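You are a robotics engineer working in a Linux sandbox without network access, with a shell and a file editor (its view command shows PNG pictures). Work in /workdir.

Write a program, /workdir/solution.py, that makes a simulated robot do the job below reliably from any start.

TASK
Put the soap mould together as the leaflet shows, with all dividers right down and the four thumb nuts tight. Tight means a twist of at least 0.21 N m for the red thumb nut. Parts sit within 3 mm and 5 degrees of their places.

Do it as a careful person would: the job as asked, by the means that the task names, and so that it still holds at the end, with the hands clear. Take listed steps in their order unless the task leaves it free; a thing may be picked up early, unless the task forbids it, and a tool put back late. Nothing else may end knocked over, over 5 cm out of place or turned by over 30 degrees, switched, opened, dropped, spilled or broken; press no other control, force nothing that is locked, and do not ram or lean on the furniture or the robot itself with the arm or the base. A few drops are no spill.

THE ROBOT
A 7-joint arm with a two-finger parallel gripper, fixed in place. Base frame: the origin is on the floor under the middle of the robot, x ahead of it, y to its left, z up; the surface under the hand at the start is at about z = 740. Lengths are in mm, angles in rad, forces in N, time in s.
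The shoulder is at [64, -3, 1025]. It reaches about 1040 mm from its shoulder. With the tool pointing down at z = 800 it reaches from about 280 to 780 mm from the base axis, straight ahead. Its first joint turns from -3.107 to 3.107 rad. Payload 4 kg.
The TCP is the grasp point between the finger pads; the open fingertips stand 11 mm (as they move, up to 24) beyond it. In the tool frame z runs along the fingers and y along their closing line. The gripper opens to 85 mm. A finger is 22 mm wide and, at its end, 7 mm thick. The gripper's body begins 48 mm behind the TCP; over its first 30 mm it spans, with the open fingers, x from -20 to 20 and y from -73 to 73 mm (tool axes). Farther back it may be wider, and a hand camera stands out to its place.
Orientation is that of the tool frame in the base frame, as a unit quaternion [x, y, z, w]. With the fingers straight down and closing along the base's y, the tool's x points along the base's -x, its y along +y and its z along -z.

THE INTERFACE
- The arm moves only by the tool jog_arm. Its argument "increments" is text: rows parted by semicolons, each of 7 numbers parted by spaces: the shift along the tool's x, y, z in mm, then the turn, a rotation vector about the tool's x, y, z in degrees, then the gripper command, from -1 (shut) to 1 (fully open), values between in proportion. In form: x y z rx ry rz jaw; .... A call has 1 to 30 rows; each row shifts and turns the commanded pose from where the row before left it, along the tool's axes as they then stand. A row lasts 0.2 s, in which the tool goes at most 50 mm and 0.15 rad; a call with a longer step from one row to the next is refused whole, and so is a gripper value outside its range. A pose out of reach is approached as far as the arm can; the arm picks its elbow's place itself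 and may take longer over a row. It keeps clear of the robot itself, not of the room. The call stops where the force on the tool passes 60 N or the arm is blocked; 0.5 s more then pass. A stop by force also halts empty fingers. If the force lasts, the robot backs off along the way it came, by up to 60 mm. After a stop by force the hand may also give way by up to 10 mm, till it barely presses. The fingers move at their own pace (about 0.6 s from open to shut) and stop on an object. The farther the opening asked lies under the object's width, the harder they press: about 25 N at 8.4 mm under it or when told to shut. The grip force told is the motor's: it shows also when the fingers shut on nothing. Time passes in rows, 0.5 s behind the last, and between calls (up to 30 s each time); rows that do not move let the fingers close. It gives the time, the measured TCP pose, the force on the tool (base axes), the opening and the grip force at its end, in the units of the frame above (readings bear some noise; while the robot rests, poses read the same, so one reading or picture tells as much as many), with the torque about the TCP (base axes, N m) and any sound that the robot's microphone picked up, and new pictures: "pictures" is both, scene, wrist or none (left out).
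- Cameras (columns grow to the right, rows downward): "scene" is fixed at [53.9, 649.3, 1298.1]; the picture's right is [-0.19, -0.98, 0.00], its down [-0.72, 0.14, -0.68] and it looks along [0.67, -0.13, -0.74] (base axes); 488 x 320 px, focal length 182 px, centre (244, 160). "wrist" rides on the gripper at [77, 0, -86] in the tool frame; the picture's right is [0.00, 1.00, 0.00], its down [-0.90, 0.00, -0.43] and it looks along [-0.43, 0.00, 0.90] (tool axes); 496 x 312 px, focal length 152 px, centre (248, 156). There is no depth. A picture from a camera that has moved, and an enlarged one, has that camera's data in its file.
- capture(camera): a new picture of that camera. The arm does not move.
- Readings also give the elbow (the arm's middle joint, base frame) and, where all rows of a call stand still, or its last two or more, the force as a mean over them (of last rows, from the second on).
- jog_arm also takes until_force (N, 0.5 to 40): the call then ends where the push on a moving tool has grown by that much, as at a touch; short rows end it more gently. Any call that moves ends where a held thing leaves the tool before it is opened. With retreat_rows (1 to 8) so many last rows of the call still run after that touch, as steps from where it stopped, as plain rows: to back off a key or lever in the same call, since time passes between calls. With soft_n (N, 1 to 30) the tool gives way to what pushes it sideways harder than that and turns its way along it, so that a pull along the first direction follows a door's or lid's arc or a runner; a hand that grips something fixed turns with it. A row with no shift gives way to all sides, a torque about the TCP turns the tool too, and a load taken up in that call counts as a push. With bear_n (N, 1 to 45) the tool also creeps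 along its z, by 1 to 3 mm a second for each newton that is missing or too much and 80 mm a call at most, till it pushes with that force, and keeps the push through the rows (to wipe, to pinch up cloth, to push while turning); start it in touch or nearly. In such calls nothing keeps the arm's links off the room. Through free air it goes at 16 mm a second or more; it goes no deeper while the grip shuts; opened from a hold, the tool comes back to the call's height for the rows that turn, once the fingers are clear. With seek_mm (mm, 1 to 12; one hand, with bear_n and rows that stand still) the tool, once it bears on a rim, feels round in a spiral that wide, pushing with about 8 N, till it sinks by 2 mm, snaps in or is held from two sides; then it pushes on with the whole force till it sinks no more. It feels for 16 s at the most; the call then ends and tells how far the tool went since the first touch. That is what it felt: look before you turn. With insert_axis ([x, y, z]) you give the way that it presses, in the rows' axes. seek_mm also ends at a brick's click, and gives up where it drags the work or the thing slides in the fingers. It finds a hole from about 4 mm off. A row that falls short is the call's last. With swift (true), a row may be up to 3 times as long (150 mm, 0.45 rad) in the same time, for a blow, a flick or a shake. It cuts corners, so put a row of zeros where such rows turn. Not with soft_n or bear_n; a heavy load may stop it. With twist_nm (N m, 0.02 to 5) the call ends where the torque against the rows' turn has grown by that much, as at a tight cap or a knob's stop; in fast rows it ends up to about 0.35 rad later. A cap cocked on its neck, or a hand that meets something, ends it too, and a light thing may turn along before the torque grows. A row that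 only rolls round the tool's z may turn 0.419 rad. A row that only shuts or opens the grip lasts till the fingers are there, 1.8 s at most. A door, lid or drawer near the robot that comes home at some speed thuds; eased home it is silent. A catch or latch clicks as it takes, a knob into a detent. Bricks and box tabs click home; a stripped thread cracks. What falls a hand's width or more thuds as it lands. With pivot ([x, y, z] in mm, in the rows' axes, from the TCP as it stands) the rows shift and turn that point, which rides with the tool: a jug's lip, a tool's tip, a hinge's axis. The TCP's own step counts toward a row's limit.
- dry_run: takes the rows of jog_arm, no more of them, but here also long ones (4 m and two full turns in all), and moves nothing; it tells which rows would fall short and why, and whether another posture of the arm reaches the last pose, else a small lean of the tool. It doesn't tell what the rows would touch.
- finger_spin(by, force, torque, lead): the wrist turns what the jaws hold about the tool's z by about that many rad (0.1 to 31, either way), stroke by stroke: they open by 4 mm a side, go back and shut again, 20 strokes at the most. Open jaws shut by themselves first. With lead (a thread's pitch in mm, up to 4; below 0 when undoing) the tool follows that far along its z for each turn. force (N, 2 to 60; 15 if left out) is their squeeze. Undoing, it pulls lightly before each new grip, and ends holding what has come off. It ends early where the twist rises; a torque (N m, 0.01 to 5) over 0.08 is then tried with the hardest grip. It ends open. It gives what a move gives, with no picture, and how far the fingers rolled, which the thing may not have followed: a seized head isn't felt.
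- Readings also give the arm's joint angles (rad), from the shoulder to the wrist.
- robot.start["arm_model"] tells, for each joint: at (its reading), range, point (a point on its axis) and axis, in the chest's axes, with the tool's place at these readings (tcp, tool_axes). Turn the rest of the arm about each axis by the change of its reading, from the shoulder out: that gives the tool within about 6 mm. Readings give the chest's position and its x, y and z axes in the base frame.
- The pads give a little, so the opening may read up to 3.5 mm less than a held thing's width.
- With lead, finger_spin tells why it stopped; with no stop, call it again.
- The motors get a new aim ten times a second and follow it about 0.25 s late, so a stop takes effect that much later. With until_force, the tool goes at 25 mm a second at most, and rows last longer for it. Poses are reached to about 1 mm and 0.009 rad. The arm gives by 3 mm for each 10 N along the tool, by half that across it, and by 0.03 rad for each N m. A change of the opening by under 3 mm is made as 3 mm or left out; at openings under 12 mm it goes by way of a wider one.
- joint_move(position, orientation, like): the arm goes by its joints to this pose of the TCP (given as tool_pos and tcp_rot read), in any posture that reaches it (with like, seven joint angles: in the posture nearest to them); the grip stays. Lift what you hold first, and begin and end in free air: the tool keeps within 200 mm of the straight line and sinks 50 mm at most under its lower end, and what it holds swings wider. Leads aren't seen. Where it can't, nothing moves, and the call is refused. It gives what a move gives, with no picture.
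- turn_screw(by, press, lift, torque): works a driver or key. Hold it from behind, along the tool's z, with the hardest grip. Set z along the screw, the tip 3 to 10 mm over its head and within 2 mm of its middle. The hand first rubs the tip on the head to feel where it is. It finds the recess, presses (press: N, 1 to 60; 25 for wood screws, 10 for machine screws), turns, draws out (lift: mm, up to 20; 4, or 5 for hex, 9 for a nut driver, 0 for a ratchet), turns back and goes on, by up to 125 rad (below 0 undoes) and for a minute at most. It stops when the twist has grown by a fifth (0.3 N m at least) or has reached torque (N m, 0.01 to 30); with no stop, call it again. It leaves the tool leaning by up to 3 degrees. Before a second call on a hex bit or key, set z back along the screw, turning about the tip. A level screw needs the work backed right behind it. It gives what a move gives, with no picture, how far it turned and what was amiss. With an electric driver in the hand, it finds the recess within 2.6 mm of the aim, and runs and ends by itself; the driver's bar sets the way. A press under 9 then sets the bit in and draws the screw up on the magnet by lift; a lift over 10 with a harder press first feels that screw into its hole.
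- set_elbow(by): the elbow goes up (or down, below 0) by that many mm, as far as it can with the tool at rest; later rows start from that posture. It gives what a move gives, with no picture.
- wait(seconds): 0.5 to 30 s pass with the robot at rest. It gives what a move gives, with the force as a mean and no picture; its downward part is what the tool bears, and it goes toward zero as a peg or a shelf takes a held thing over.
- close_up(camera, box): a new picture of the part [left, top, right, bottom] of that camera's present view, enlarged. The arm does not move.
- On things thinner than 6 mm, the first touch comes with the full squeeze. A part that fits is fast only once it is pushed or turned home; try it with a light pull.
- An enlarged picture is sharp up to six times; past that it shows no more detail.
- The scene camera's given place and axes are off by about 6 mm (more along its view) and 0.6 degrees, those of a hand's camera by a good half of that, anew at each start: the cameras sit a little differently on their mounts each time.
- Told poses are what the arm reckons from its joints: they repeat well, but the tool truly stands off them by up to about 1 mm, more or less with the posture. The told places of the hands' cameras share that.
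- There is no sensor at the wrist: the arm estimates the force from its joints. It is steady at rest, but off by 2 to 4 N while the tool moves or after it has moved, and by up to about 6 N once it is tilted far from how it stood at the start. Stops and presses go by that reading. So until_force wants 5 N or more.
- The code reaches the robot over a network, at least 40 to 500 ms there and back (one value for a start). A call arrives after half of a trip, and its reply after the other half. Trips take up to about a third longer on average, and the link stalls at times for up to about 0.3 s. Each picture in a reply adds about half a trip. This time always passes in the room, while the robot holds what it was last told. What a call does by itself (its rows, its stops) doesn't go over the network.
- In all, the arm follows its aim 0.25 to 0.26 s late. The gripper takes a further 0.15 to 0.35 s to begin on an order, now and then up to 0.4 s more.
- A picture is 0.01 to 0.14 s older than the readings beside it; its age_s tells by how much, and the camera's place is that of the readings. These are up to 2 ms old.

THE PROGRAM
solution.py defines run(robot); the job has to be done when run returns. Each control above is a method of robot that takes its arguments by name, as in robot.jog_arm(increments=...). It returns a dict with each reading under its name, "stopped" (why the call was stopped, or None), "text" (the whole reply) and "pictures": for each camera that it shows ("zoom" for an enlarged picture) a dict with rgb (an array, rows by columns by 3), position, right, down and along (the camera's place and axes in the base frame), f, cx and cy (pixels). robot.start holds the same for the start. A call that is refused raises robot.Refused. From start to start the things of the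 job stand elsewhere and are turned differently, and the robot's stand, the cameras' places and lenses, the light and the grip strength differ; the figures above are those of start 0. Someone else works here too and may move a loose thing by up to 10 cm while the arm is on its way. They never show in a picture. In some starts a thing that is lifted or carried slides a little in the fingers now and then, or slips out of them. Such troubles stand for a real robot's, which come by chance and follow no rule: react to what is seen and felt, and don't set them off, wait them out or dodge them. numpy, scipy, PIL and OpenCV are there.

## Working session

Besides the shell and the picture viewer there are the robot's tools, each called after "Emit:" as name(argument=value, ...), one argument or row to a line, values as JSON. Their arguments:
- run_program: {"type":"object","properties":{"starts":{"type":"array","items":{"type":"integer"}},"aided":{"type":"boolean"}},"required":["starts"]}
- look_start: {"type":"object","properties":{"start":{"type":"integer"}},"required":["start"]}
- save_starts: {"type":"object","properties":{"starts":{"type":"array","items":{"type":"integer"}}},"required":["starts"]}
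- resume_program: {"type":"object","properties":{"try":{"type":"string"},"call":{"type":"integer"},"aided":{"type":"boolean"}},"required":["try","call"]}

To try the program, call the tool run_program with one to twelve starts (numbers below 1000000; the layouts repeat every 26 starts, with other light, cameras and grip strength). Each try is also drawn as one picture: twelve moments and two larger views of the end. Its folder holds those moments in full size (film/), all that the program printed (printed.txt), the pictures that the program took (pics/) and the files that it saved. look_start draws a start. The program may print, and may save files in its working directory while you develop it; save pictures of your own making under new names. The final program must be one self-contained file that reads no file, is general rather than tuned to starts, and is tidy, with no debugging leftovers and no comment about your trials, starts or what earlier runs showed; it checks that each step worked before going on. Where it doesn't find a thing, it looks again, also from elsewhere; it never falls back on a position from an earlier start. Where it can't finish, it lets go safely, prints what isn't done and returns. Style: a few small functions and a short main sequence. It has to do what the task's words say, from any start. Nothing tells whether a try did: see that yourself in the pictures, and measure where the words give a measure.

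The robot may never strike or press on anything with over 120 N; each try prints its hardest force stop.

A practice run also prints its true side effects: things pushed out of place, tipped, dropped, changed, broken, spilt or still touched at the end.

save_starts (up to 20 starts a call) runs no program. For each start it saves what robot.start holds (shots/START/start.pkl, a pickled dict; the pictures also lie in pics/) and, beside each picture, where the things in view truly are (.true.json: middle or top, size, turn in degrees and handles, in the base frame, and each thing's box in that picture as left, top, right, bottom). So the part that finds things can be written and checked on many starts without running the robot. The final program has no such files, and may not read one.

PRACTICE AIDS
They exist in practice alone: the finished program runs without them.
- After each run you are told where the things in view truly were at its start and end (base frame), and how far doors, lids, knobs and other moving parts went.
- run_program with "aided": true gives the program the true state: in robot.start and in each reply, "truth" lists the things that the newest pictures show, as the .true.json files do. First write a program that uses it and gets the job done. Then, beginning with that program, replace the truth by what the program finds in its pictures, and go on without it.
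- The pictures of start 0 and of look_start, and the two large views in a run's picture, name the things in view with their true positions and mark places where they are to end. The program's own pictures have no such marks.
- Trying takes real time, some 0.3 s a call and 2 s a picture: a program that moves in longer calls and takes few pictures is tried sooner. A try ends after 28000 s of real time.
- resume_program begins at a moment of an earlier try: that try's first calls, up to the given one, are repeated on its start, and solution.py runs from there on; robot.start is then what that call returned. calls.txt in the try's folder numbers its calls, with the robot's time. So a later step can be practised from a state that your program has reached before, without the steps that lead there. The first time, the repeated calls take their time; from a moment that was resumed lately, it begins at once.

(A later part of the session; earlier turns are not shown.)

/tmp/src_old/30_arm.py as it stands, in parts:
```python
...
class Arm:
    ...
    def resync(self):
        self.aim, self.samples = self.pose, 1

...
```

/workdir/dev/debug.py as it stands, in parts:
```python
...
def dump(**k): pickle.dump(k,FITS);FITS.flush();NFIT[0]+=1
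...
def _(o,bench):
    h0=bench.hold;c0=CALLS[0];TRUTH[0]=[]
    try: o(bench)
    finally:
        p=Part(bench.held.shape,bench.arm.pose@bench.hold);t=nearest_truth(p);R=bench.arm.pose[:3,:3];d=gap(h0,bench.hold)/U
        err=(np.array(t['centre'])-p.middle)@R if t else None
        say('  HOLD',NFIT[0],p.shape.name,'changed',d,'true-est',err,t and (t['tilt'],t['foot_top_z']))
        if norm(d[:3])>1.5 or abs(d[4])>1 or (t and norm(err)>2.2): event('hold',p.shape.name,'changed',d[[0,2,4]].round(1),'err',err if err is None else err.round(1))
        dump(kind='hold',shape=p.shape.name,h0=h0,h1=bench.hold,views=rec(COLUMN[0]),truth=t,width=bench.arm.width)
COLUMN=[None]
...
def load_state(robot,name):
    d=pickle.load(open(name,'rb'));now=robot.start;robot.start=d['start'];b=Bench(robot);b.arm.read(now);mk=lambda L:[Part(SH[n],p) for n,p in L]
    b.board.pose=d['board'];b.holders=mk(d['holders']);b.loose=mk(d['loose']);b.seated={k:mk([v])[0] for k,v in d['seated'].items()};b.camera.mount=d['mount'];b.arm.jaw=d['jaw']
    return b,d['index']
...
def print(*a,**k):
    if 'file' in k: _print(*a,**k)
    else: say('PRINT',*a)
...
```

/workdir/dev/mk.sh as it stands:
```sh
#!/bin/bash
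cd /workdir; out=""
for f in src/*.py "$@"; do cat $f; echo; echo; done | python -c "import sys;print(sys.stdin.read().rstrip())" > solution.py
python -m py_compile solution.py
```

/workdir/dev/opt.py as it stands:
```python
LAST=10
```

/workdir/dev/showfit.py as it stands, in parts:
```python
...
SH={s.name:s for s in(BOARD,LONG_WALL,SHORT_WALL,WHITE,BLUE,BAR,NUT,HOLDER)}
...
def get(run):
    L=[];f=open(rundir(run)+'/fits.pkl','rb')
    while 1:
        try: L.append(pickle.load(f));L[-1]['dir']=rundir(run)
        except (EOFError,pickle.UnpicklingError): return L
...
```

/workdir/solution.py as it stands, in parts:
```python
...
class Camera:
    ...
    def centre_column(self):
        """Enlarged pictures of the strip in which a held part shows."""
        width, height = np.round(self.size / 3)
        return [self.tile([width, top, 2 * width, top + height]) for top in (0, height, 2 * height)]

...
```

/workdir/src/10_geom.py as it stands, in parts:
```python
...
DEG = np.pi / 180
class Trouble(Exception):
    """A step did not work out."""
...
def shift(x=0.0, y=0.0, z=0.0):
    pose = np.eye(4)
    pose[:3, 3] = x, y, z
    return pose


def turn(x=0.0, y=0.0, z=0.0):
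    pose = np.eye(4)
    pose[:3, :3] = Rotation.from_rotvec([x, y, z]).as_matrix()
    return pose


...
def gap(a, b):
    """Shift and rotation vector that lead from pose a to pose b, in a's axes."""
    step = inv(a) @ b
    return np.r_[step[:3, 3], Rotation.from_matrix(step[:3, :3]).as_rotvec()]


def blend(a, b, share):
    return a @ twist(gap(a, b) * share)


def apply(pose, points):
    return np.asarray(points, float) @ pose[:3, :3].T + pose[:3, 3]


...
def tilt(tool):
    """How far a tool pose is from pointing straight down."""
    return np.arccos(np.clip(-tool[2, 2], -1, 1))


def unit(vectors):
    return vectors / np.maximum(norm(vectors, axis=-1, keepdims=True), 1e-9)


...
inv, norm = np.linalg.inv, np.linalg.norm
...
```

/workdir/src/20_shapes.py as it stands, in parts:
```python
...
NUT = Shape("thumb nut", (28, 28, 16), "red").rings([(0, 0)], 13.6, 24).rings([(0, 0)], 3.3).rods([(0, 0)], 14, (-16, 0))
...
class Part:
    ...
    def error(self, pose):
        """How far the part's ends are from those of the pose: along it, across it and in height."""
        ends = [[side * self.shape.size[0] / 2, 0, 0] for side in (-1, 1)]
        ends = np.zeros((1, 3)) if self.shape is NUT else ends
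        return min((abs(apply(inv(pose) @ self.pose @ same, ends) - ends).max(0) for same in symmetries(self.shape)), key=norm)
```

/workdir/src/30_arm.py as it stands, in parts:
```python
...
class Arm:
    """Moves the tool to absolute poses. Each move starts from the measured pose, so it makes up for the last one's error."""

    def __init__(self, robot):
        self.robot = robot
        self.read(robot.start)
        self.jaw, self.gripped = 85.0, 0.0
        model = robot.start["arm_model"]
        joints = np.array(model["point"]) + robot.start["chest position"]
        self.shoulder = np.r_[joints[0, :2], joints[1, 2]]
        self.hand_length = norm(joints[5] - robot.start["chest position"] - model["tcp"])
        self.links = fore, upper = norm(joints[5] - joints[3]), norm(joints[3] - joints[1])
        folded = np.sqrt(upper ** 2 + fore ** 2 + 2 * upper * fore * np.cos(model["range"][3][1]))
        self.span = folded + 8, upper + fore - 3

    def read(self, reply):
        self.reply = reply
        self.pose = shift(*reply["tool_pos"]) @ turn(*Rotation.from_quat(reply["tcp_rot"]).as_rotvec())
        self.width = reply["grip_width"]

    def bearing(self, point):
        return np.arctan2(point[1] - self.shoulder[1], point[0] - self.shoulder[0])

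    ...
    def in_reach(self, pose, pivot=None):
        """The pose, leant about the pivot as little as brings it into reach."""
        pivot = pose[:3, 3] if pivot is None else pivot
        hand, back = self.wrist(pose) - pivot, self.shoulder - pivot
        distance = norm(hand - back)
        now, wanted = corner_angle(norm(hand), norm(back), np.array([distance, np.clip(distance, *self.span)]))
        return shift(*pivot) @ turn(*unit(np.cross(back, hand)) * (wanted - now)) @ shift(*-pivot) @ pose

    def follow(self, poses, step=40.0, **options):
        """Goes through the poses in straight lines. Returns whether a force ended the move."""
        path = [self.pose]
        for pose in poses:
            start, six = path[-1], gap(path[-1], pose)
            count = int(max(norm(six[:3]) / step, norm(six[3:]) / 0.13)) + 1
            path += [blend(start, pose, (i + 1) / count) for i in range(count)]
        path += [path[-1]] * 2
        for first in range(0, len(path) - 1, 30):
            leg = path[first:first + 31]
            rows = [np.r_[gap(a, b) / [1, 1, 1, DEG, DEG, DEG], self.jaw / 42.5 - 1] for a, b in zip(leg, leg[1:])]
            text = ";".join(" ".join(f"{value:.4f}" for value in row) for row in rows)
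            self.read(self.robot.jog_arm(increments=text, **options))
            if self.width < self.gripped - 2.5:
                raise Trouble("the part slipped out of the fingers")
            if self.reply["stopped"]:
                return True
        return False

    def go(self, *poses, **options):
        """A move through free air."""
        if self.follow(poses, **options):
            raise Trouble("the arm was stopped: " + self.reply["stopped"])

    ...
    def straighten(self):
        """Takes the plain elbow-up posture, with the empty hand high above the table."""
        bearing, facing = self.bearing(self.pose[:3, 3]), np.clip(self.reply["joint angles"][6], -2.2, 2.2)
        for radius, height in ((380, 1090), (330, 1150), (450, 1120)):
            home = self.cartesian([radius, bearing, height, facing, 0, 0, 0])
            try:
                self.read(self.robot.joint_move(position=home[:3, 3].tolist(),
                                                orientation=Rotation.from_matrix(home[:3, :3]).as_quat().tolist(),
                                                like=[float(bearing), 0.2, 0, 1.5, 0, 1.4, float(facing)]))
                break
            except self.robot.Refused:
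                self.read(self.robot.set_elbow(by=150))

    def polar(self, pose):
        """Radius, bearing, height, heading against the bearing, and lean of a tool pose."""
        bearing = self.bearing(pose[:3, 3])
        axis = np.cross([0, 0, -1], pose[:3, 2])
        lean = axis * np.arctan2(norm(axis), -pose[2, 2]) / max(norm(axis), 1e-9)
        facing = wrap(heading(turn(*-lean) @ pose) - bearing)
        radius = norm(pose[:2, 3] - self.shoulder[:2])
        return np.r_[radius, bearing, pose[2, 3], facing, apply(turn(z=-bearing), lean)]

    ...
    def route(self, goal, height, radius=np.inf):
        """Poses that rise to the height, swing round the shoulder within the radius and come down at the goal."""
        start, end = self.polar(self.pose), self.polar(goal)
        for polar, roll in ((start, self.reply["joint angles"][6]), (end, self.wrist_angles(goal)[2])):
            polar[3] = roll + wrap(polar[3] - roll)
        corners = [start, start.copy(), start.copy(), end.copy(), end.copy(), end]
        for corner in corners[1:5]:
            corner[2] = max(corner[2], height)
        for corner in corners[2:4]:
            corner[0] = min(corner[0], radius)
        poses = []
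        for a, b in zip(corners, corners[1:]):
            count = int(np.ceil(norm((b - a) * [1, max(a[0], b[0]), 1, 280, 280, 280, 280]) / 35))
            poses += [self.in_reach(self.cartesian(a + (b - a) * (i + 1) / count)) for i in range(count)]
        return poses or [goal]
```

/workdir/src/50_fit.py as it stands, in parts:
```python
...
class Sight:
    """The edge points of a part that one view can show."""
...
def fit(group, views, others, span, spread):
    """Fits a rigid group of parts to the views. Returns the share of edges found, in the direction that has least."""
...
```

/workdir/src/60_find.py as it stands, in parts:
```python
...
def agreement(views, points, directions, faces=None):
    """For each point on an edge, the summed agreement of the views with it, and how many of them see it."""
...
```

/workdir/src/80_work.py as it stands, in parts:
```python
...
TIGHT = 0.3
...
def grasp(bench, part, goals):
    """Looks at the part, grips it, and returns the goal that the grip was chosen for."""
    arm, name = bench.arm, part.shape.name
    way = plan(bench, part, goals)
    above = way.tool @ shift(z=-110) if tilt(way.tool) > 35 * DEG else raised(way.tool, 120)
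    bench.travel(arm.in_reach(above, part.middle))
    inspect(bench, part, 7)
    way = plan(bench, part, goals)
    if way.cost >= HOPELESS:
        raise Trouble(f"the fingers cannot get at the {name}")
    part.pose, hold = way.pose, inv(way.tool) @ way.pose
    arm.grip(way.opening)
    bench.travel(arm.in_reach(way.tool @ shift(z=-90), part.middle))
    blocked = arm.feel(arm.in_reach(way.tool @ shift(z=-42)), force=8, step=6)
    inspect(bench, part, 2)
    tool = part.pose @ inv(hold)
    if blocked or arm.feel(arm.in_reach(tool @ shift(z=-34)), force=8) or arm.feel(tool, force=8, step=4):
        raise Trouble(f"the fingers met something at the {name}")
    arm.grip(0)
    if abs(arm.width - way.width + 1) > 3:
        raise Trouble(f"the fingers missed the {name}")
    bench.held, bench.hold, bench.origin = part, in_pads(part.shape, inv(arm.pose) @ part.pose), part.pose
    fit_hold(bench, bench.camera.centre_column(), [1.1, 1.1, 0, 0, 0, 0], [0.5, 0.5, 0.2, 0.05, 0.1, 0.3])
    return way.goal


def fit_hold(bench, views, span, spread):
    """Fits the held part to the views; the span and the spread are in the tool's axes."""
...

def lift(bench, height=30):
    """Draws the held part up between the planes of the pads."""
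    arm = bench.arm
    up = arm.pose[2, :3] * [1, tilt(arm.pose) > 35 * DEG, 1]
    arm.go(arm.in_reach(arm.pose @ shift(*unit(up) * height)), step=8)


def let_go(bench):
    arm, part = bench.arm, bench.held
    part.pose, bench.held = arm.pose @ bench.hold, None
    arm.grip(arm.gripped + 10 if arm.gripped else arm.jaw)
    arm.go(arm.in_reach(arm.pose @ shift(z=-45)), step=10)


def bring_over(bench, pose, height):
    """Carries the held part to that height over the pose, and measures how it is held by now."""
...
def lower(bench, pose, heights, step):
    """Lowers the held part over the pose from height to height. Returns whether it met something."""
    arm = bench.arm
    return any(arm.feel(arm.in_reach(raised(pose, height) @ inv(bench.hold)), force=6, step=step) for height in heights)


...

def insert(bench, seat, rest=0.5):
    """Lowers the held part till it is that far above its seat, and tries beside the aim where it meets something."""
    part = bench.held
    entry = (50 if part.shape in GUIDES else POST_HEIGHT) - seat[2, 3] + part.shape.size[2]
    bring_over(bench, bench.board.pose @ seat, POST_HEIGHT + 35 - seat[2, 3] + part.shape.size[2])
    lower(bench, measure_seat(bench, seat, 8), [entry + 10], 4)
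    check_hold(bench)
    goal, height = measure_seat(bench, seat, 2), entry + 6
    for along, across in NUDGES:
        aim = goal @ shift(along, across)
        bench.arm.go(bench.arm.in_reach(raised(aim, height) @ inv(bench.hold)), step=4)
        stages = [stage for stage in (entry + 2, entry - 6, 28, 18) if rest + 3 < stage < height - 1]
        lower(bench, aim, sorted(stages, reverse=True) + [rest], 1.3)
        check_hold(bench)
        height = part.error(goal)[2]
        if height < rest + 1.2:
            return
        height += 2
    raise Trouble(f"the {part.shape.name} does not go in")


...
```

```bash
cd /workdir; python - <<'E'
import re
def sub(path,old,new):
    s=open(path).read();assert s.count(old)==1,(path,old,s.count(old));open(path,'w').write(s.replace(old,new))
A='src/30_arm.py'
sub(A,'''    """Moves the tool to absolute poses. Each move starts from the measured pose, so it makes up for the last one's error."""''','''    """Moves the tool to absolute poses. The aim is the pose that the motors are holding, averaged over the readings."""''')
sub(A,'''        self.jaw, self.gripped = 85.0, 0.0
''','''        self.resync()
        self.jaw, self.gripped = 85.0, 0.0
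''')
sub(A,'''    def bearing(self, point):''','''    def resync(self):
        self.aim, self.samples = self.pose, 1

    def bearing(self, point):''')
sub(A,"path = [self.pose]","path = [self.aim]")
sub(A,'''            if self.width < self.gripped - 2.5:
                raise Trouble("the part slipped out of the fingers")
            if self.reply["stopped"]:
                return True
        return False
''','''            self.aim = leg[-1]
            if self.reply["stopped"]:
                fine = [blend(a, b, share) for a, b in zip(leg, leg[1:]) for share in np.linspace(0, 1, 21)]
                self.aim = min(fine, key=lambda pose: norm(gap(pose, self.pose) * [1, 1, 1, 50, 50, 50]))
                break
        stopped, self.samples = self.reply["stopped"], min(self.samples + 1, 8)
        if norm(gap(self.aim, self.pose)[:3]) > 2.5 or "as much as was asked" not in (stopped or "as much as was asked"):
            self.resync()
        elif not stopped and "until_force" not in options:
            self.aim = blend(self.aim, self.pose, 1 / self.samples)
        if self.width < self.gripped - 2.5:
            raise Trouble("the part slipped out of the fingers")
        return bool(stopped)
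''')
sub(A,'''                self.read(self.robot.set_elbow(by=150))
''','''                self.read(self.robot.set_elbow(by=150))
        self.resync()

    def spin(self, **options):
        """Turns a nut. Returns why that stopped."""
        self.read(self.robot.finger_spin(**options))
        self.resync()
        self.jaw, self.gripped = self.width, 0.0
        return self.reply["stopped"] or ""
''')
sub(A,"start, end = self.polar(self.pose), self.polar(goal)","start, end = self.polar(self.aim), self.polar(goal)")
W='src/80_work.py'
s=open(W).read()
a=s.index('    fit_hold(bench, bench.camera.centre_column(), [1.1');b=s.index('def lift(')
s=s[:a]+'''    measure_hold(bench)
    return way.goal


def measure_hold(bench):
    """Measures where the part sits between the pads that have just closed on it."""
    views, part = bench.camera.centre_column(), bench.held
    part.pose = views[0].tool @ bench.hold
    by_tool_axes = [[1.1, 1.1, 0], [0, 0, 0], [0.5, 0.5, 0.2], [0.05, 0.1, 0.3] if part.shape is not NUT else [0, 0, 0]]
    fit([part], views, [], *(by_tool_axes @ abs(bench.hold[:3, :3])).reshape(2, 6))
    bench.hold = inv(views[0].tool) @ part.pose


def check_hold(bench):
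    """Measures how the part has slid or swivelled between the pads, by its edges that run from pad to pad."""
    views, part = bench.camera.centre_column(), bench.held
    pads = views[0].tool @ shift(z=9)
    part.pose, closing = views[0].tool @ bench.hold, pads[:3, 1]
    points = np.vstack([seen.points[abs(seen.directions @ closing) > 0.9] for seen in (Sight(view, part, []) for view in views)])
    down = unit(np.cross(closing, np.cross([0, 0, -1], closing)))
    drifts, slides = np.mgrid[-6:7, -5:70].reshape(2, -1) * 0.3
    shifts, options = np.outer(slides, down) + np.outer(drifts, np.cross(closing, down)), []
    for swivel in np.arange(-20, 21) * 0.4:
        change = pads @ turn(y=swivel * DEG) @ inv(pads)
        moved = apply(change, points) + shifts[:, None]
        scores = agreement(views, moved, np.broadcast_to(closing, moved.shape))[0].sum(1) / (len(points) + 1)
        changed = drifts ** 2 + slides ** 2 + swivel ** 2 > 0.4
        scores *= 1 - changed * (0.1 + 0.05 * drifts ** 2 + 0.003 * abs(slides) + 0.01 * abs(swivel))
        best = scores.argmax()
        options.append((scores[best], shift(*shifts[best]) @ change if changed[best] else np.eye(4)))
    score, change = max(options, key=lambda option: option[0])
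    if score < 0.25:
        raise Trouble(f"the {part.shape.name} has moved in the fingers")
    bench.hold = inv(views[0].tool) @ change @ part.pose


'''+s[b:]
open(W,'w').write(s)
sub(W,'''    up = arm.pose[2, :3] * [1, tilt(arm.pose) > 35 * DEG, 1]
    arm.go(arm.in_reach(arm.pose @ shift(*unit(up) * height)), step=8)''','''    up = arm.aim[2, :3] * [1, tilt(arm.aim) > 35 * DEG, 1]
    arm.go(arm.in_reach(arm.aim @ shift(*unit(up) * height)), step=8)''')
sub(W,'''    arm.go(arm.in_reach(arm.pose @ shift(z=-45)), step=10)


def bring''','''    arm.go(arm.in_reach(arm.aim @ shift(z=-45)), step=10)


def bring''')
sub(W,'''        lower(bench, aim, sorted(stages, reverse=True) + [rest], 1.3)
        check_hold(bench)
        height = part.error(goal)[2]
        if height < rest + 1.2:
            return
        height += 2
''','''        touched = lower(bench, aim, sorted(stages, reverse=True) + [rest], 1.3)
        if not touched or height_over(bench, goal) < 9:
            return
        lift(bench, 3)
        check_hold(bench)
        height = height_over(bench, goal)
''')
sub(W,'''def insert(bench''','''def height_over(bench, pose):
    return (inv(pose) @ bench.arm.pose @ bench.hold)[2, 3]


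def insert(bench''')
sub(W,'''    arm = bench.arm
    for _ in range(8):
        arm.read(arm.robot.finger_spin(by=31, force=15, torque=TIGHT, lead=1))
        arm.jaw, arm.gripped = arm.width, 0.0
        if "torque asked for" in (arm.reply["stopped"] or ""):
            return
''','''    for _ in range(6):
        if "torque asked for" in bench.arm.spin(by=31, force=15, torque=TIGHT, lead=1):
            return
''')
D='dev/debug.py'
sub(D,"b.arm.read(now);","b.arm.read(now);b.arm.resync();")
sub(D,"dump(kind='hold',","dump(kind='hold',call=c0,")
E
echo "LAST=14" > dev/opt.py; dev/mk.sh dev/debug.py dev/opt.py
cd dev; cat > h4.py <<'E'
from showfit import *
import time,types
def run_one(f,h):
    V=views(f);b=types.SimpleNamespace(camera=types.SimpleNamespace(centre_column=lambda:V),held=Part(SH[f['shape']],None),hold=h)
    try: check_hold(b)
    except Trouble: return 'TROUBLE'
    return gap(h,b.hold)[[0,2,4]]/[1,1,DEG]
for run in sys.argv[1:]:
    L=get(run)
    for i,f in enumerate(L):
        if f['kind']!='hold' or not f['truth'] or f['truth']['foot_top_z'][0]<815: continue
        j=max(k for k in range(i) if L[k]['kind']=='fit' and len(L[k]['others'])==0 and L[k]['span'][1]+L[k]['span'][0]>1.9)
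        h=inv(L[j]['views'][0]['tool'])@L[j]['p1'];t=time.time();r=run_one(f,h)
        if isinstance(r,str) or abs(r).max()>0.01: print(run,i,f['shape'],r,'%.1fs'%(time.time()-t))
E
python h4.py 018_start7 018_start3; grep -E "HOLD (53|58)" ../runs/018_start3/log.txt
```

```text
018_start7 40 long wall [-0.49 -1.3   1.6 ] 0.5s
018_start7 43 long wall [-0.5  -0.99  1.6 ] 0.3s
018_start7 96 white divider [ 0.34 -3.43  3.2 ] 0.3s
018_start7 101 white divider [ 0.9 -4.2  2.8] 0.3s
018_start7 166 white divider [-0.38 -3.37 -0.4 ] 0.2s
018_start7 171 white divider [-0.29 -3.6  -0.  ] 0.2s
018_start3 114 short wall [-0.41  1.21  0.8 ] 0.5s
[290 c176]   HOLD 53 short wall changed [-0.14 -0.    0.08 -0.   -0.11  0.  ] true-est [ 0.45 -0.51  0.88] (0, [871.0, 921.0])
[296 c182]   HOLD 58 short wall changed [-0.1   0.01 -1.1   0.   -0.11  0.01] true-est [ 0.46 -0.42 -1.02] (0, [819.0, 869.0])
```

Emit:
run_program(
  starts=[1,4,6,11,15,25],
  aided=true,
)

```text
start 1: the program ran to its end; ended at 1680 s after 1121 calls; force stops 0; side effects: none; picture: runs/019_start1/film.png
truly, at the start (base frame, mm): soap mould board middle [485.0, 324.0, 788.0], turned -51.0 degrees; long mould wall middle [330.0, 626.0, 765.0], turned -54.0 degrees; short mould wall middle [238.0, 504.0, 765.0], turned -52.0 degrees; long mould wall middle [226.0, 613.0, 765.0], turned -57.0 degrees; short mould wall middle [218.0, 458.0, 765.0], turned -50.0 degrees; white divider middle [756.0, 159.0, 772.0], turned -39.0 degrees; blue divider middle [708.0, 100.0, 772.0], turned -39.0 degrees; clamp bar middle [149.0, 388.0, 746.0], turned 99.0 degrees; white divider middle [780.0, 188.0, 772.0], turned -39.0 degrees; blue divider middle [732.0, 129.0, 772.0], turned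 -39.0 degrees; clamp bar middle [592.0, 40.0, 746.0], turned 164.0 degrees; red thumb nut middle [282.0, 312.0, 748.0], turned -108.0 degrees; red thumb nut middle [295.0, 201.0, 748.0], turned -149.0 degrees; red thumb nut middle [394.0, 172.0, 748.0], turned -57.0 degrees; red thumb nut middle [397.0, 91.0, 748.0], turned 2.0 degrees
truly, at the end (base frame, mm): soap mould board middle [475.0, 330.0, 788.0], turned -52.0 degrees; long mould wall middle [536.0, 377.0, 785.0], turned -52.0 degrees; short mould wall middle [415.0, 405.0, 785.0], turned 38.0 degrees; long mould wall middle [414.0, 283.0, 785.0], turned 127.0 degrees; short mould wall middle [533.0, 254.0, 785.0], turned -142.0 degrees; white divider middle [492.0, 343.0, 784.0], turned -52.0 degrees; blue divider middle [492.0, 305.0, 784.0], turned 38.0 degrees; clamp bar middle [543.0, 243.0, 816.0], turned 37.0 degrees; white divider middle [456.0, 316.0, 784.0], turned 128.0 degrees; blue divider middle [456.0, 353.0, 784.0], turned 38.0 degrees; clamp bar middle [407.0, 418.0, 816.0], turned -142.0 degrees; red thumb nut middle [282.0, 312.0, 748.0], turned -108.0 degrees; red thumb nut middle [295.0, 201.0, 748.0], turned -149.0 degrees; red thumb nut middle [394.0, 172.0, 748.0], turned -57.0 degrees; red thumb nut middle [346.0, 373.0, 830.0], turned -154.0 degrees
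[294] placed 2 short wall False [-0.4  1.6  2.6 -1.2 -0.1 -0.1]
[316] hold short wall changed [-1.1 -0.3 -0.8] err [-2.2 -0.4  2.1]
[323] hold short wall changed [-1.6 -1.8  0.8] err [-0.3 -0.9 -0.5]
[414] placed 3 short wall False [-0.8  3.3  3.3 -0.8 -0.1 -0.3]
[436] hold short wall changed [ 1.5 -2.7 -0. ] err [-0.3 -0.6 -0.6]
[538] placed 4 white divider False [ 1.  -0.2  3.5  0.1 -0.2  0.5]
[569] hold white divider changed [-0.9 -3.3  0. ] err [-0.9 -0.3 -0.3]
[688] placed 5 white divider False [-0.4  0.2  2.3  0.1  0.8  0.7]
[713] hold white divider changed [-0.7 -2.1 -0.4] err [ 0.6 -0.1 -0.9]
[748] placed 5 white divider True [ 0.   1.5 -0.2 -0.  -0.   0.4]
[814] placed 6 blue divider True [-2.   0.5  0.3 -0.1  0.1  0.5]
[879] placed 7 blue divider False [ 2.  -0.9  5.2  0.4  0.   0.6]
[879] trouble 7 the blue divider is not where it was put
[933] trouble 7 the blue divider is not where it was
seated [0, 1, 2, 3, 4, 5, 6, 7, 8, 9] sim 1679.6 real 1868

start 4: the program ran to its end; ended at 2331 s after 1309 calls; force stops 0; side effects: none; picture: runs/019_start4/film.png
truly, at the start (base frame, mm): soap mould board middle [531.0, -180.0, 788.0], turned -94.0 degrees; long mould wall middle [597.0, 190.0, 765.0], turned -85.0 degrees; short mould wall middle [483.0, 78.0, 765.0], turned -89.0 degrees; long mould wall middle [544.0, 200.0, 765.0], turned -90.0 degrees; short mould wall middle [426.0, 109.0, 765.0], turned -88.0 degrees; white divider middle [565.0, -449.0, 772.0], turned -87.0 degrees; blue divider middle [489.0, -452.0, 772.0], turned -87.0 degrees; clamp bar middle [344.0, 134.0, 746.0], turned -112.0 degrees; white divider middle [603.0, -447.0, 772.0], turned -87.0 degrees; blue divider middle [527.0, -451.0, 772.0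], turned -87.0 degrees; clamp bar middle [381.0, -495.0, 746.0], turned -114.0 degrees; red thumb nut middle [326.0, -47.0, 748.0], turned 7.0 degrees; red thumb nut middle [302.0, -261.0, 748.0], turned -167.0 degrees; red thumb nut middle [348.0, -166.0, 748.0], turned 75.0 degrees; red thumb nut middle [359.0, -310.0, 748.0], turned -111.0 degrees; divider holder middle [546.0, -450.0, 751.0], turned -87.0 degrees
truly, at the end (base frame, mm): soap mould board middle [530.0, -178.0, 788.0], turned -93.0 degrees; long mould wall middle [607.0, -182.0, 785.0], turned -93.0 degrees; short mould wall middle [525.0, -275.0, 785.0], turned 177.0 degrees; long mould wall middle [453.0, -175.0, 785.0], turned 87.0 degrees; short mould wall middle [536.0, -83.0, 785.0], turned -3.0 degrees; white divider middle [553.0, -180.0, 784.0], turned -93.0 degrees; blue divider middle [532.0, -149.0, 784.0], turned -3.0 degrees; clamp bar middle [524.0, -289.0, 816.0], turned 177.0 degrees; white divider middle [508.0, -178.0, 784.0], turned 87.0 degrees; blue divider middle [528.0, -209.0, 784.0], turned -3.0 degrees; clamp bar middle [535.0, -65.0, 816.0], turned 177.0 degrees; red thumb nut middle [612.0, -70.0, 830.0], turned -163.0 degrees; red thumb nut middle [600.0, -294.0, 830.0], turned -119.0 degrees; red thumb nut middle [448.0, -286.0, 830.0], turned 154.0 degrees; red thumb nut middle [459.0, -62.0, 830.0], turned -52.0 degrees; soap mould leaflet middle [792.0, -83.0, 873.0], turned -81.0 degrees
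[457] placed 5 white divider False [-0.2 -0.3  2.1 -0.3 -0.1 -0.4]
[486] hold white divider changed [-0.7  1.5  2. ] err [-3.6 -0.5  2.4]
[491] hold white divider changed [ 0.  0. -0.] err [-3.3 -0.4  2.4]
[505] hold white divider changed [-2.2  0.1 -2.8] err [-4.2 -0.9  4.2]
[512] hold white divider changed [-0.3 -1.  -1.2] err [-4.2  0.   3.2]
[518] hold white divider changed [-0.1 -0.1 -1.6] err [-3.1 -0.7  3. ]
[525] hold white divider changed [ -0.7 -13.9  -5.6] err [ -0.8  -0.2 -10.4]
[530] hold white divider changed [-0.6 -6.4 -5.2] err [  1.4  -0.5 -16.6]
[536] hold white divider changed [-1.1 -7.3 -0.8] err [  2.4   0.2 -23.4]
[550] placed 5 white divider False [-1.9  1.1  2.2 -0.5 -0.4  1.1]
[550] trouble 5 the white divider is not where it was put
[614] lost 155 white divider found [(array([ 510., -176.,  808.]), array([-0.27, -0.  ,  0.96]), array([0.1, 0.2, 0.1]))]
[675] placed 5 white divider False [-0.6 -1.1  2.  -0.3  0.  -0.3]
[704] hold white divider changed [-1.7 -2.1  0.4] err [-0.4  0.1 -0.2]
seated [0, 1, 2, 3, 4, 5, 6, 7, 8, 9, 10, 11, 12, 13] sim 2331.4 real 2747

start 6: the program ran to its end; ended at 1059 s after 865 calls; force stops 0; side effects: none; picture: runs/019_start6/film.png
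truly, at the start (base frame, mm): soap mould board middle [526.0, -85.0, 788.0], turned -85.0 degrees; long mould wall middle [685.0, 230.0, 765.0], turned -81.0 degrees; short mould wall middle [576.0, 220.0, 765.0], turned -79.0 degrees; long mould wall middle [529.0, 253.0, 765.0], turned -91.0 degrees; short mould wall middle [463.0, 193.0, 765.0], turned -118.0 degrees; white divider middle [499.0, -396.0, 772.0], turned -84.0 degrees; blue divider middle [423.0, -404.0, 772.0], turned -84.0 degrees; clamp bar middle [341.0, 246.0, 746.0], turned -111.0 degrees; white divider middle [537.0, -392.0, 772.0], turned -84.0 degrees; blue divider middle [461.0, -400.0, 772.0], turned -84.0 degrees; clamp bar middle [344.0, -315.0, 746.0], turned -90.0 degrees; red thumb nut middle [272.0, 36.0, 748.0], turned 75.0 degrees; red thumb nut middle [360.0, 52.0, 748.0], turned -96.0 degrees; red thumb nut middle [354.0, -169.0, 748.0], turned 89.0 degrees; red thumb nut middle [304.0, -180.0, 748.0], turned -25.0 degrees; soap mould leaflet middle [762.0, -216.0, 873.0], turned -88.0 degrees
truly, at the end (base frame, mm): soap mould board middle [526.0, -85.0, 788.0], turned -85.0 degrees; long mould wall middle [450.0, -91.0, 785.0], turned 95.0 degrees; short mould wall middle [534.0, -180.0, 785.0], turned -175.0 degrees; long mould wall middle [603.0, -77.0, 785.0], turned -85.0 degrees; short mould wall middle [518.0, 12.0, 785.0], turned 5.0 degrees; white divider middle [499.0, -392.0, 772.0], turned -84.0 degrees; blue divider middle [423.0, -404.0, 772.0], turned -84.0 degrees; clamp bar middle [341.0, 246.0, 746.0], turned -111.0 degrees; white divider middle [548.0, -83.0, 808.0], turned 95.0 degrees; blue divider middle [461.0, -400.0, 772.0], turned -84.0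 degrees; clamp bar middle [344.0, -315.0, 746.0], turned -90.0 degrees; red thumb nut middle [272.0, 36.0, 748.0], turned 75.0 degrees; red thumb nut middle [360.0, 52.0, 748.0], turned -96.0 degrees; red thumb nut middle [354.0, -169.0, 748.0], turned 89.0 degrees; red thumb nut middle [304.0, -180.0, 748.0], turned -25.0 degrees; soap mould leaflet middle [762.0, -216.0, 873.0], turned -88.0 degrees
[338] placed 3 short wall True [-1.5 -0.6  0.4 -0.1 -0.   0.2]
[401] placed 4 white divider False [-0.5  1.2  3.7  0.1  0.3 -0.6]
[424] hold white divider changed [-0.5 -3.9 -0.8] err [-0.5 -0.1 -0.1]
[456] placed 4 white divider False [-1.7  1.4  1.1  0.   0.8 -0.6]
[486] hold white divider changed [-0.3 -5.7  0. ] err [ 0.1 -0.1 -0.4]
[521] placed 4 white divider False [-0.5  1.   3.6  0.1  0.4 -0.6]
[551] hold white divider changed [ 0.6 -1.5  1.2] err [-1.3  0.3  1.3]
[556] hold white divider changed [-0.9  1.2  1.2] err [-3.5  0.1  3.3]
[563] hold white divider changed [-0.  0. -0.] err [-2.6 -0.2  3.1]
[568] hold white divider changed [-0.  0. -0.] err [-3.1 -0.3  3.5]
[579] hold white divider changed [ -0.3 -15.3  -0.4] err [ -4.1   0.2 -11.2]
[584] hold white divider changed [ 1.3 -1.3 -4. ] err [ -1.4  -0.2 -12.8]
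[589] hold white divider changed [-0.7 -2.1 -4. ] err [  0.2  -0.2 -14.3]
[594] hold white divider changed [-0.5 -3.6 -0.8] err [ -0.6  -0.3 -18.1]
seated [0, 1, 2, 3] sim 1059.0 real 1199

start 11: the program ran to its end; ended at 1356 s after 950 calls; force stops 0; side effects: none; picture: runs/019_start11/film.png
truly, at the start (base frame, mm): soap mould board middle [466.0, 360.0, 788.0], turned -35.0 degrees; long mould wall middle [264.0, 672.0, 765.0], turned -48.0 degrees; short mould wall middle [249.0, 520.0, 765.0], turned -46.0 degrees; long mould wall middle [245.0, 589.0, 765.0], turned -39.0 degrees; short mould wall middle [157.0, 491.0, 765.0], turned -39.0 degrees; white divider middle [690.0, 140.0, 772.0], turned -74.0 degrees; blue divider middle [617.0, 119.0, 772.0], turned -74.0 degrees; clamp bar middle [184.0, 380.0, 746.0], turned -40.0 degrees; white divider middle [726.0, 151.0, 772.0], turned -74.0 degrees; blue divider middle [653.0, 130.0, 772.0], turned -74.0 degrees; clamp bar middle [829.0, 264.0, 746.0], turned -48.0 degrees; red thumb nut middle [230.0, 244.0, 748.0], turned -100.0 degrees; red thumb nut middle [335.0, 257.0, 748.0], turned 19.0 degrees; red thumb nut middle [312.0, 203.0, 748.0], turned 93.0 degrees; red thumb nut middle [477.0, 121.0, 748.0], turned 159.0 degrees
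truly, at the end (base frame, mm): soap mould board middle [466.0, 360.0, 788.0], turned -35.0 degrees; long mould wall middle [510.0, 424.0, 785.0], turned -35.0 degrees; short mould wall middle [387.0, 417.0, 785.0], turned 55.0 degrees; long mould wall middle [422.0, 298.0, 785.0], turned 145.0 degrees; short mould wall middle [545.0, 307.0, 785.0], turned -125.0 degrees; white divider middle [435.0, 331.0, 788.0], turned 146.0 degrees; blue divider middle [617.0, 119.0, 772.0], turned -74.0 degrees; clamp bar middle [184.0, 380.0, 746.0], turned -40.0 degrees; white divider middle [480.0, 380.0, 784.0], turned 145.0 degrees; blue divider middle [653.0, 130.0, 772.0], turned -74.0 degrees; clamp bar middle [829.0, 264.0, 746.0], turned -48.0 degrees; red thumb nut middle [230.0, 244.0, 748.0], turned -100.0 degrees; red thumb nut middle [335.0, 257.0, 748.0], turned 19.0 degrees; red thumb nut middle [312.0, 203.0, 748.0], turned 93.0 degrees; red thumb nut middle [477.0, 121.0, 748.0], turned 159.0 degrees; divider holder middle [672.0, 135.0, 751.0], turned -74.0 degrees
[369] short [ 0.6 -0.3  3.1 -0.   0.1  0.1] [0.454, 0.876, -0.838, 1.463, 0.689, 1.117, -0.45]  1.117, -0.45]
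elbow: [350.9, 133.0, 1297.8]
joints allow a turn about the 
[452] placed 4 white divider False [ 0.8 -0.2  2.4  0.  -0.1  0.2]
[486] hold white divider changed [-1.4 -2.4  0.4] err [-0.1 -0.2  0. ]
[524] placed 4 white divider False [-0.1  0.3  2.4  0.1  0.8  0.3]
[553] hold white divider changed [-0.7 -2.1 -0.4] err [-0.3  0.   0.2]
[591] placed 4 white divider False [ 0.7  1.   2.4  0.  -0.1  0.4]
[624] hold white divider changed [-1.5 -2.4 -0. ] err [-0.4 -0.7 -0.2]
[662] placed 4 white divider False [-0.8  1.1  2.5  0.1  0.2  0. ]
[701] hold white divider changed [ 1.5 -2.7  0. ] err [-0.3  0.9  0.4]
[821] placed 5 white divider False [-1.2 -2.1  1.3 -0.   0.5 -0. ]
[862] hold white divider changed [0.3 0.3 1.2] err [-1.5 -0.1  1.9]
[902] placed 5 white divider False [ 0.6 -2.2  3.8  0.1  0.4  0.3]
[935] hold white divider changed [ 0.8 -6.5  2. ] err [ 2.9  0.2 -2. ]
[941] hold white divider changed [-0. -0.  0.] err [ 2.4  0.1 -2.3]
seated [0, 1, 2, 3, 4] sim 1356.0 real 1300

start 15: the program ran to its end; ended at 1394 s after 1027 calls; force stops 0; side effects: none; picture: runs/019_start15/film.png
truly, at the start (base frame, mm): soap mould board middle [513.0, 302.0, 788.0], turned -38.0 degrees; long mould wall middle [334.0, 571.0, 765.0], turned -50.0 degrees; short mould wall middle [310.0, 441.0, 765.0], turned -46.0 degrees; long mould wall middle [229.0, 594.0, 765.0], turned -43.0 degrees; short mould wall middle [252.0, 427.0, 765.0], turned -46.0 degrees; white divider middle [785.0, 120.0, 772.0], turned -66.0 degrees; blue divider middle [716.0, 89.0, 772.0], turned -66.0 degrees; clamp bar middle [221.0, 386.0, 746.0], turned -40.0 degrees; white divider middle [819.0, 136.0, 772.0], turned -66.0 degrees; blue divider middle [750.0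, 105.0, 772.0], turned -66.0 degrees; clamp bar middle [599.0, 20.0, 746.0], turned 177.0 degrees; red thumb nut middle [255.0, 249.0, 748.0], turned 152.0 degrees; red thumb nut middle [339.0, 196.0, 748.0], turned 123.0 degrees; red thumb nut middle [480.0, 121.0, 748.0], turned 60.0 degrees; red thumb nut middle [416.0, 94.0, 748.0], turned -46.0 degrees; divider holder middle [768.0, 112.0, 751.0], turned -66.0 degrees
truly, at the end (base frame, mm): soap mould board middle [513.0, 302.0, 788.0], turned -38.0 degrees; long mould wall middle [465.0, 241.0, 785.0], turned 142.0 degrees; short mould wall middle [587.0, 241.0, 785.0], turned -128.0 degrees; long mould wall middle [560.0, 363.0, 785.0], turned -38.0 degrees; short mould wall middle [436.0, 361.0, 785.0], turned 52.0 degrees; white divider middle [526.0, 319.0, 784.0], turned -38.0 degrees; blue divider middle [720.0, 89.0, 772.0], turned -64.0 degrees; clamp bar middle [221.0, 386.0, 746.0], turned -40.0 degrees; white divider middle [499.0, 283.0, 808.0], turned -39.0 degrees; blue divider middle [754.0, 105.0, 772.0], turned -64.0 degrees; clamp bar middle [599.0, 20.0, 746.0], turned 177.0 degrees; red thumb nut middle [255.0, 249.0, 748.0], turned 152.0 degrees; red thumb nut middle [339.0, 196.0, 748.0], turned 123.0 degrees; red thumb nut middle [480.0, 121.0, 748.0], turned 60.0 degrees; red thumb nut middle [416.0, 94.0, 748.0], turned -46.0 degrees
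[296] placed 2 short wall False [ 1.1  1.7  2.5  0.   0.  -0.1]
[319] hold short wall changed [-0.  0. -0.] err [-2.1  0.2  2.3]
[324] hold short wall changed [ 0.  0. -0.] err [-2.   0.   1.5]
[352] placed 2 short wall True [-2.  -0.5  0.3 -0.4  0.  -0.4]
[414] placed 3 short wall True [-1.5  0.8  0.1  0.  -0.  -0.4]
[500] placed 4 white divider False [ 0.7 -0.2  1.6  0.  -0.9 -1.2]
[526] hold white divider changed [0.4 0.6 1.6] err [-1.7  0.3  1.9]
[531] hold white divider changed [ 0. -0. -0.] err [-1.7  0.5  2.1]
[561] placed 4 white divider False [ 1.9 -0.7  1.3  0.1  1.  -0.8]
[586] hold white divider changed [ 0.4  0.3 -2. ] err [-1.7  0.   1.7]
[591] hold white divider changed [-0. -0. -0.] err [-1.9  0.3  1.8]
[622] placed 4 white divider False [ 0.4  0.3  3.9  0.1 -0.4 -1.2]
[653] hold white divider changed [ 0.1 -0.9 -2. ] err [-2.1  0.1  3.3]
[659] hold white divider changed [ 0. -0.  0.] err [-2.8 -0.2  2.6]
seated [0, 1, 2, 3, 4] sim 1393.8 real 1503

start 25: the program ran to its end; ended at 1535 s after 831 calls; force stops 0; side effects: none; picture: runs/019_start25/film.png
truly, at the start (base frame, mm): soap mould board middle [538.0, -122.0, 788.0], turned -85.0 degrees; long mould wall middle [740.0, 174.0, 765.0], turned -99.0 degrees; short mould wall middle [491.0, 194.0, 765.0], turned -85.0 degrees; long mould wall middle [609.0, 178.0, 765.0], turned -62.0 degrees; short mould wall middle [342.0, 84.0, 765.0], turned -82.0 degrees; white divider middle [561.0, -408.0, 772.0], turned -82.0 degrees; blue divider middle [486.0, -419.0, 772.0], turned -82.0 degrees; clamp bar middle [382.0, 280.0, 746.0], turned 96.0 degrees; white divider middle [599.0, -403.0, 772.0], turned -82.0 degrees; blue divider middle [524.0, -414.0, 772.0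], turned -82.0 degrees; clamp bar middle [355.0, -393.0, 746.0], turned -47.0 degrees; red thumb nut middle [281.0, -9.0, 748.0], turned -167.0 degrees; red thumb nut middle [370.0, -60.0, 748.0], turned -25.0 degrees; red thumb nut middle [374.0, -167.0, 748.0], turned 179.0 degrees; red thumb nut middle [369.0, -216.0, 748.0], turned 52.0 degrees
truly, at the end (base frame, mm): soap mould board middle [451.0, -96.0, 795.0], turned -101.0 degrees; long mould wall middle [376.0, -82.0, 799.0], turned 79.0 degrees; long mould wall middle [526.0, -111.0, 786.0], turned -101.0 degrees; short mould wall middle [471.0, -2.0, 792.0], turned -11.0 degrees; white divider middle [474.0, -101.0, 789.0], turned 79.0 degrees; blue divider middle [446.0, -126.0, 791.0], turned -11.0 degrees; clamp bar middle [476.0, 13.0, 823.0], turned -12.0 degrees; white divider middle [430.0, -93.0, 793.0], turned 79.0 degrees; blue divider middle [458.0, -68.0, 791.0], turned -11.0 degrees; clamp bar middle [433.0, -207.0, 823.0], turned -12.0 degrees; red thumb nut middle [281.0, -9.0, 748.0], turned -167.0 degrees; red thumb nut middle [508.0, -222.0, 831.0], turned -29.0 degrees; red thumb nut middle [401.0, 27.0, 844.0], turned 65.0 degrees; divider holder middle [543.0, -411.0, 751.0], turned -82.0 degrees
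[441] placed 4 white divider True [-0.8  1.7  0.  -0.  -0.   0.3]
[491] short [ 0.4 -0.9  3.1 -0.2  0.3 -0.1] [-0.621, 0.674, -0.567, 1.662, 0.433, 0.937, 1.555] 937, 1.555]
elbow: [267.1, -156.1, 1356.2]
joints allow a turn about the t
[728] trouble 9 the clamp bar is not where it was
[1316] placed 11 thumb nut False [ 0.9  0.7 -1.6 -0.6 -1.4 -2.6]
[1340] short [ -4.8   2.2 -10.5  -0.3  -0.3   0.1] [-0.496, 0.88, -0.284, 1.115, 0.262, 1.185, 1.826] 826]
elbow: [341.9, -159.0, 1294.0]
joints allow a turn about the to
[1342] short [ 3.7 -5.1  8.9  0.8  0.4 -0.3] [-0.48, 0.84, -0.208, 1.045, 0.166, 1.26, 1.475] bow: [333.9, -148.9, 1307.1]
joints allow a turn about the tool's z of: [5.0
[1342] hold thumb nut changed [  0.9 -12.3   8. ] err [ 3.4  0.5 -5.4]
[1342] trouble 11 the board is not where it was
[1347] text heard: thud | stopped in row 10: the held thing left the tool; the commanded pose is now the measured one
[1447] lost 270 thumb nut found [(array([ 627., -273.,  829.]), array([0.03, 0.04, 1.  ]), array([ 1.1,  0.2, -0.8]))]
[1481] text stopped in row 27: the held thing left the tool; the commanded pose is now the measured one
[1481] trouble 11 the part slipped out of the fingers
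[1519] STOPPED the board is not to be seen
seated [0, 1, 2, 3, 4, 5, 6, 7, 8, 9, 10] sim 1535.1 real 1801
```

```bash
cd /workdir; awk '/PART 4/{n++} n==1||n==2' runs/019_start11/log.txt | grep -E "PART|feel|PLACED|HOLD|grip|plan" | cut -c1-170 | head -44
```

```text
[375 c240] PART 4 white divider
[375 c240]   plan white divider 1 cost 0.0 w 4.0 open 14 [-0.  0.  6.  0.  0.  0.] tilt 0 0.9s
[375 c240]   plan white divider 1 cost 0.0 w 4.0 open 14 [ 0.  0.  6.  0. -0.  0.] tilt 0 0.7s
[375 c240]   plan white divider 1 cost 0.0 w 4.0 open 14 [ 0.  0.  6.  0. -0.  0.] tilt 0 0.5s
[384 c243]   plan white divider 1 cost 0.0 w 4.0 open 14 [ 0. -0.  6.  0.  0. -0.] tilt 0 1.3s
[386 c244]   grip 14.0 14.0 0.1 F [-0.4, 0.6, 0.8] J [0.042, 1.183, -0.993, 0.506, 0.894, 1.656, 1.389] pred [-0.    1.55  1.63]
[399 c247]   feel {'force': 8, 'step': 6} False left [-0.87 -0.1  -0.73] [-0.18  0.14 -0.19] F [4.3, -0.6, 1.7] w 14.0
[402 c250]   feel {'force': 8} False left [-1.16  0.42 -0.73] [-0.18  0.14 -0.19] F [3.6, -0.6, 1.9] w 14.0
[405 c251]   feel {'force': 8, 'step': 4} False left [-0.66  0.42 -0.53] [-0.18  0.14 -0.19] F [2.0, -0.7, 1.4] w 14.0
[406 c252]   grip 0 3.9 33.3 F [1.9, -0.7, 1.5] J [0.124, 1.169, -0.316, 0.728, 0.3, 1.272, -1.63] pred [ 0.    1.25 -1.51]
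[415 c260]   HOLD 77 white divider changed [-0.  0.  0.  0.  0.  0.] true-est [-0.17 -0.44  0.4 ] (0, [871.0, 919.0])
[421 c263]   feel {'force': 6, 'step': 4} False left [-0.48  0.13 -0.41] [-0.04  0.1  -0.34] F [0.8, 0.4, 2.3] w 3.9
[421 c266]   HOLD 81 white divider changed [ 0.  0.  0.  0.  0. -0.] true-est [-0.65 -0.6   0.6 ] (0, [820.0, 868.0])
[427 c272]   feel {'force': 6, 'step': 1.3} False left [-0.58 -0.18 -0.4 ] [-0.04  0.1  -0.35] F [2.3, -1.2, 1.5] w 3.9
[430 c273]   feel {'force': 6, 'step': 1.3} False left [-0.78  0.02 -1.  ] [-0.04  0.1  -0.35] F [3.4, -0.6, 2.1] w 3.9
[434 c274]   feel {'force': 6, 'step': 1.3} False left [ 0.12 -0.38 -1.3 ] [-0.04  0.1  -0.35] F [3.2, -0.1, 0.8] w 3.9
[436 c275]   feel {'force': 6, 'step': 1.3} False left [-0.18  0.02 -1.4 ] [-0.04  0.1  -0.35] F [0.9, 0.1, 0.9] w 3.9
[440 c276]   feel {'force': 6, 'step': 1.3} False left [-0.48 -0.08 -2.1 ] [-0.04  0.1  -0.35] F [1.0, -0.1, 0.2] w 3.9
[442 c277]   grip 13.9 14.0 0.1 F [1.6, -0.8, -0.1] J [0.475, 0.906, -0.483, 1.36, 0.45, 0.986, -1.651] pred [ 0.    0.93 -1.33]
[452 c288] PLACED 4 white divider False [ 0.8  -0.2   2.41  0.03 -0.15  0.21] [760.0, 808.0]
[452 c288] PART 4 white divider
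[452 c288]   plan white divider 1 cost 0.0 w 4.0 open 14 [-0.  0.  6. -0. -0. -0.] tilt 0 0.4s
[452 c288]   plan white divider 1 cost 0.0 w 4.0 open 14 [-0.  0.  6. -0. -0. -0.] tilt 0 0.4s
[461 c291]   plan white divider 1 cost 0.0 w 4.0 open 14 [ 0.  0.  6.  0. -0.  0.] tilt 0 0.7s
[463 c292]   grip 14.0 14.0 0.0 F [1.8, -0.6, -1.5] J [0.232, 1.025, -1.265, 1.206, 0.958, 1.517, 1.208] pred [-0.    1.21  1.81]
[467 c294]   feel {'force': 8, 'step': 6} False left [-0.32 -0.12 -1.34] [ 0.   -0.03 -0.12] F [0.3, -0.8, 2.2] w 14.0
[470 c297]   feel {'force': 8} False left [-0.01  0.55 -1.26] [ 0.   -0.03 -0.07] F [1.2, -0.9, 2.3] w 14.0
[473 c298]   feel {'force': 8, 'step': 4} False left [-0.53  0.12 -0.56] [ 0.   -0.03 -0.07] F [2.3, -0.9, 1.5] w 14.0
[474 c299]   grip 0 3.9 32.6 F [2.3, -1.2, 1.7] J [0.225, 1.175, -1.176, 1.351, 1.084, 1.306, 1.11] pred [-0.    0.92  1.8 ]
[486 c308]   HOLD 95 white divider changed [-1.4 -0.  -2.4 -0.   0.4 -0. ] true-est [-0.08 -0.16  0.  ] (0, [868.0, 916.0])
[492 c311]   feel {'force': 6, 'step': 4} False left [ 0.06 -1.01 -0.98] [-0.32  0.06  0.  ] F [1.5, -0.5, 2.0] w 3.9
[492 c314]   HOLD 99 white divider changed [ 0.  0.  0.  0. -0. -0.] true-est [-0.21 -0.21 -0.01] (1, [820.0, 869.0])
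[499 c320]   feel {'force': 6, 'step': 1.3} False left [-0.29 -0.4  -0.29] [-0.32  0.06 -0.02] F [1.3, -0.7, 0.2] w 3.9
[502 c321]   feel {'force': 6, 'step': 1.3} False left [-0.09 -0.3  -0.49] [-0.32  0.06 -0.02] F [1.6, -2.8, 1.1] w 3.9
[505 c322]   feel {'force': 6, 'step': 1.3} False left [-0.39 -0.   -0.99] [-0.32  0.06 -0.02] F [2.0, -0.7, 1.3] w 3.9
[508 c323]   feel {'force': 6, 'step': 1.3} False left [-0.19 -0.1  -1.49] [-0.32  0.06 -0.02] F [1.1, 1.9, 1.4] w 3.9
[512 c324]   feel {'force': 6, 'step': 1.3} False left [-0.49 -0.3  -2.19] [-0.32  0.06 -0.02] F [2.0, -0.5, 1.0] w 3.9
[513 c325]   grip 13.9 14.0 0.1 F [1.9, -0.5, 1.2] J [0.476, 0.901, -0.489, 1.365, 0.463, 0.983, -1.663] pred [-0.    0.92 -1.34]
[524 c336] PLACED 4 white divider False [-0.06  0.26  2.4   0.05  0.85  0.31] [760.0, 808.0]
```

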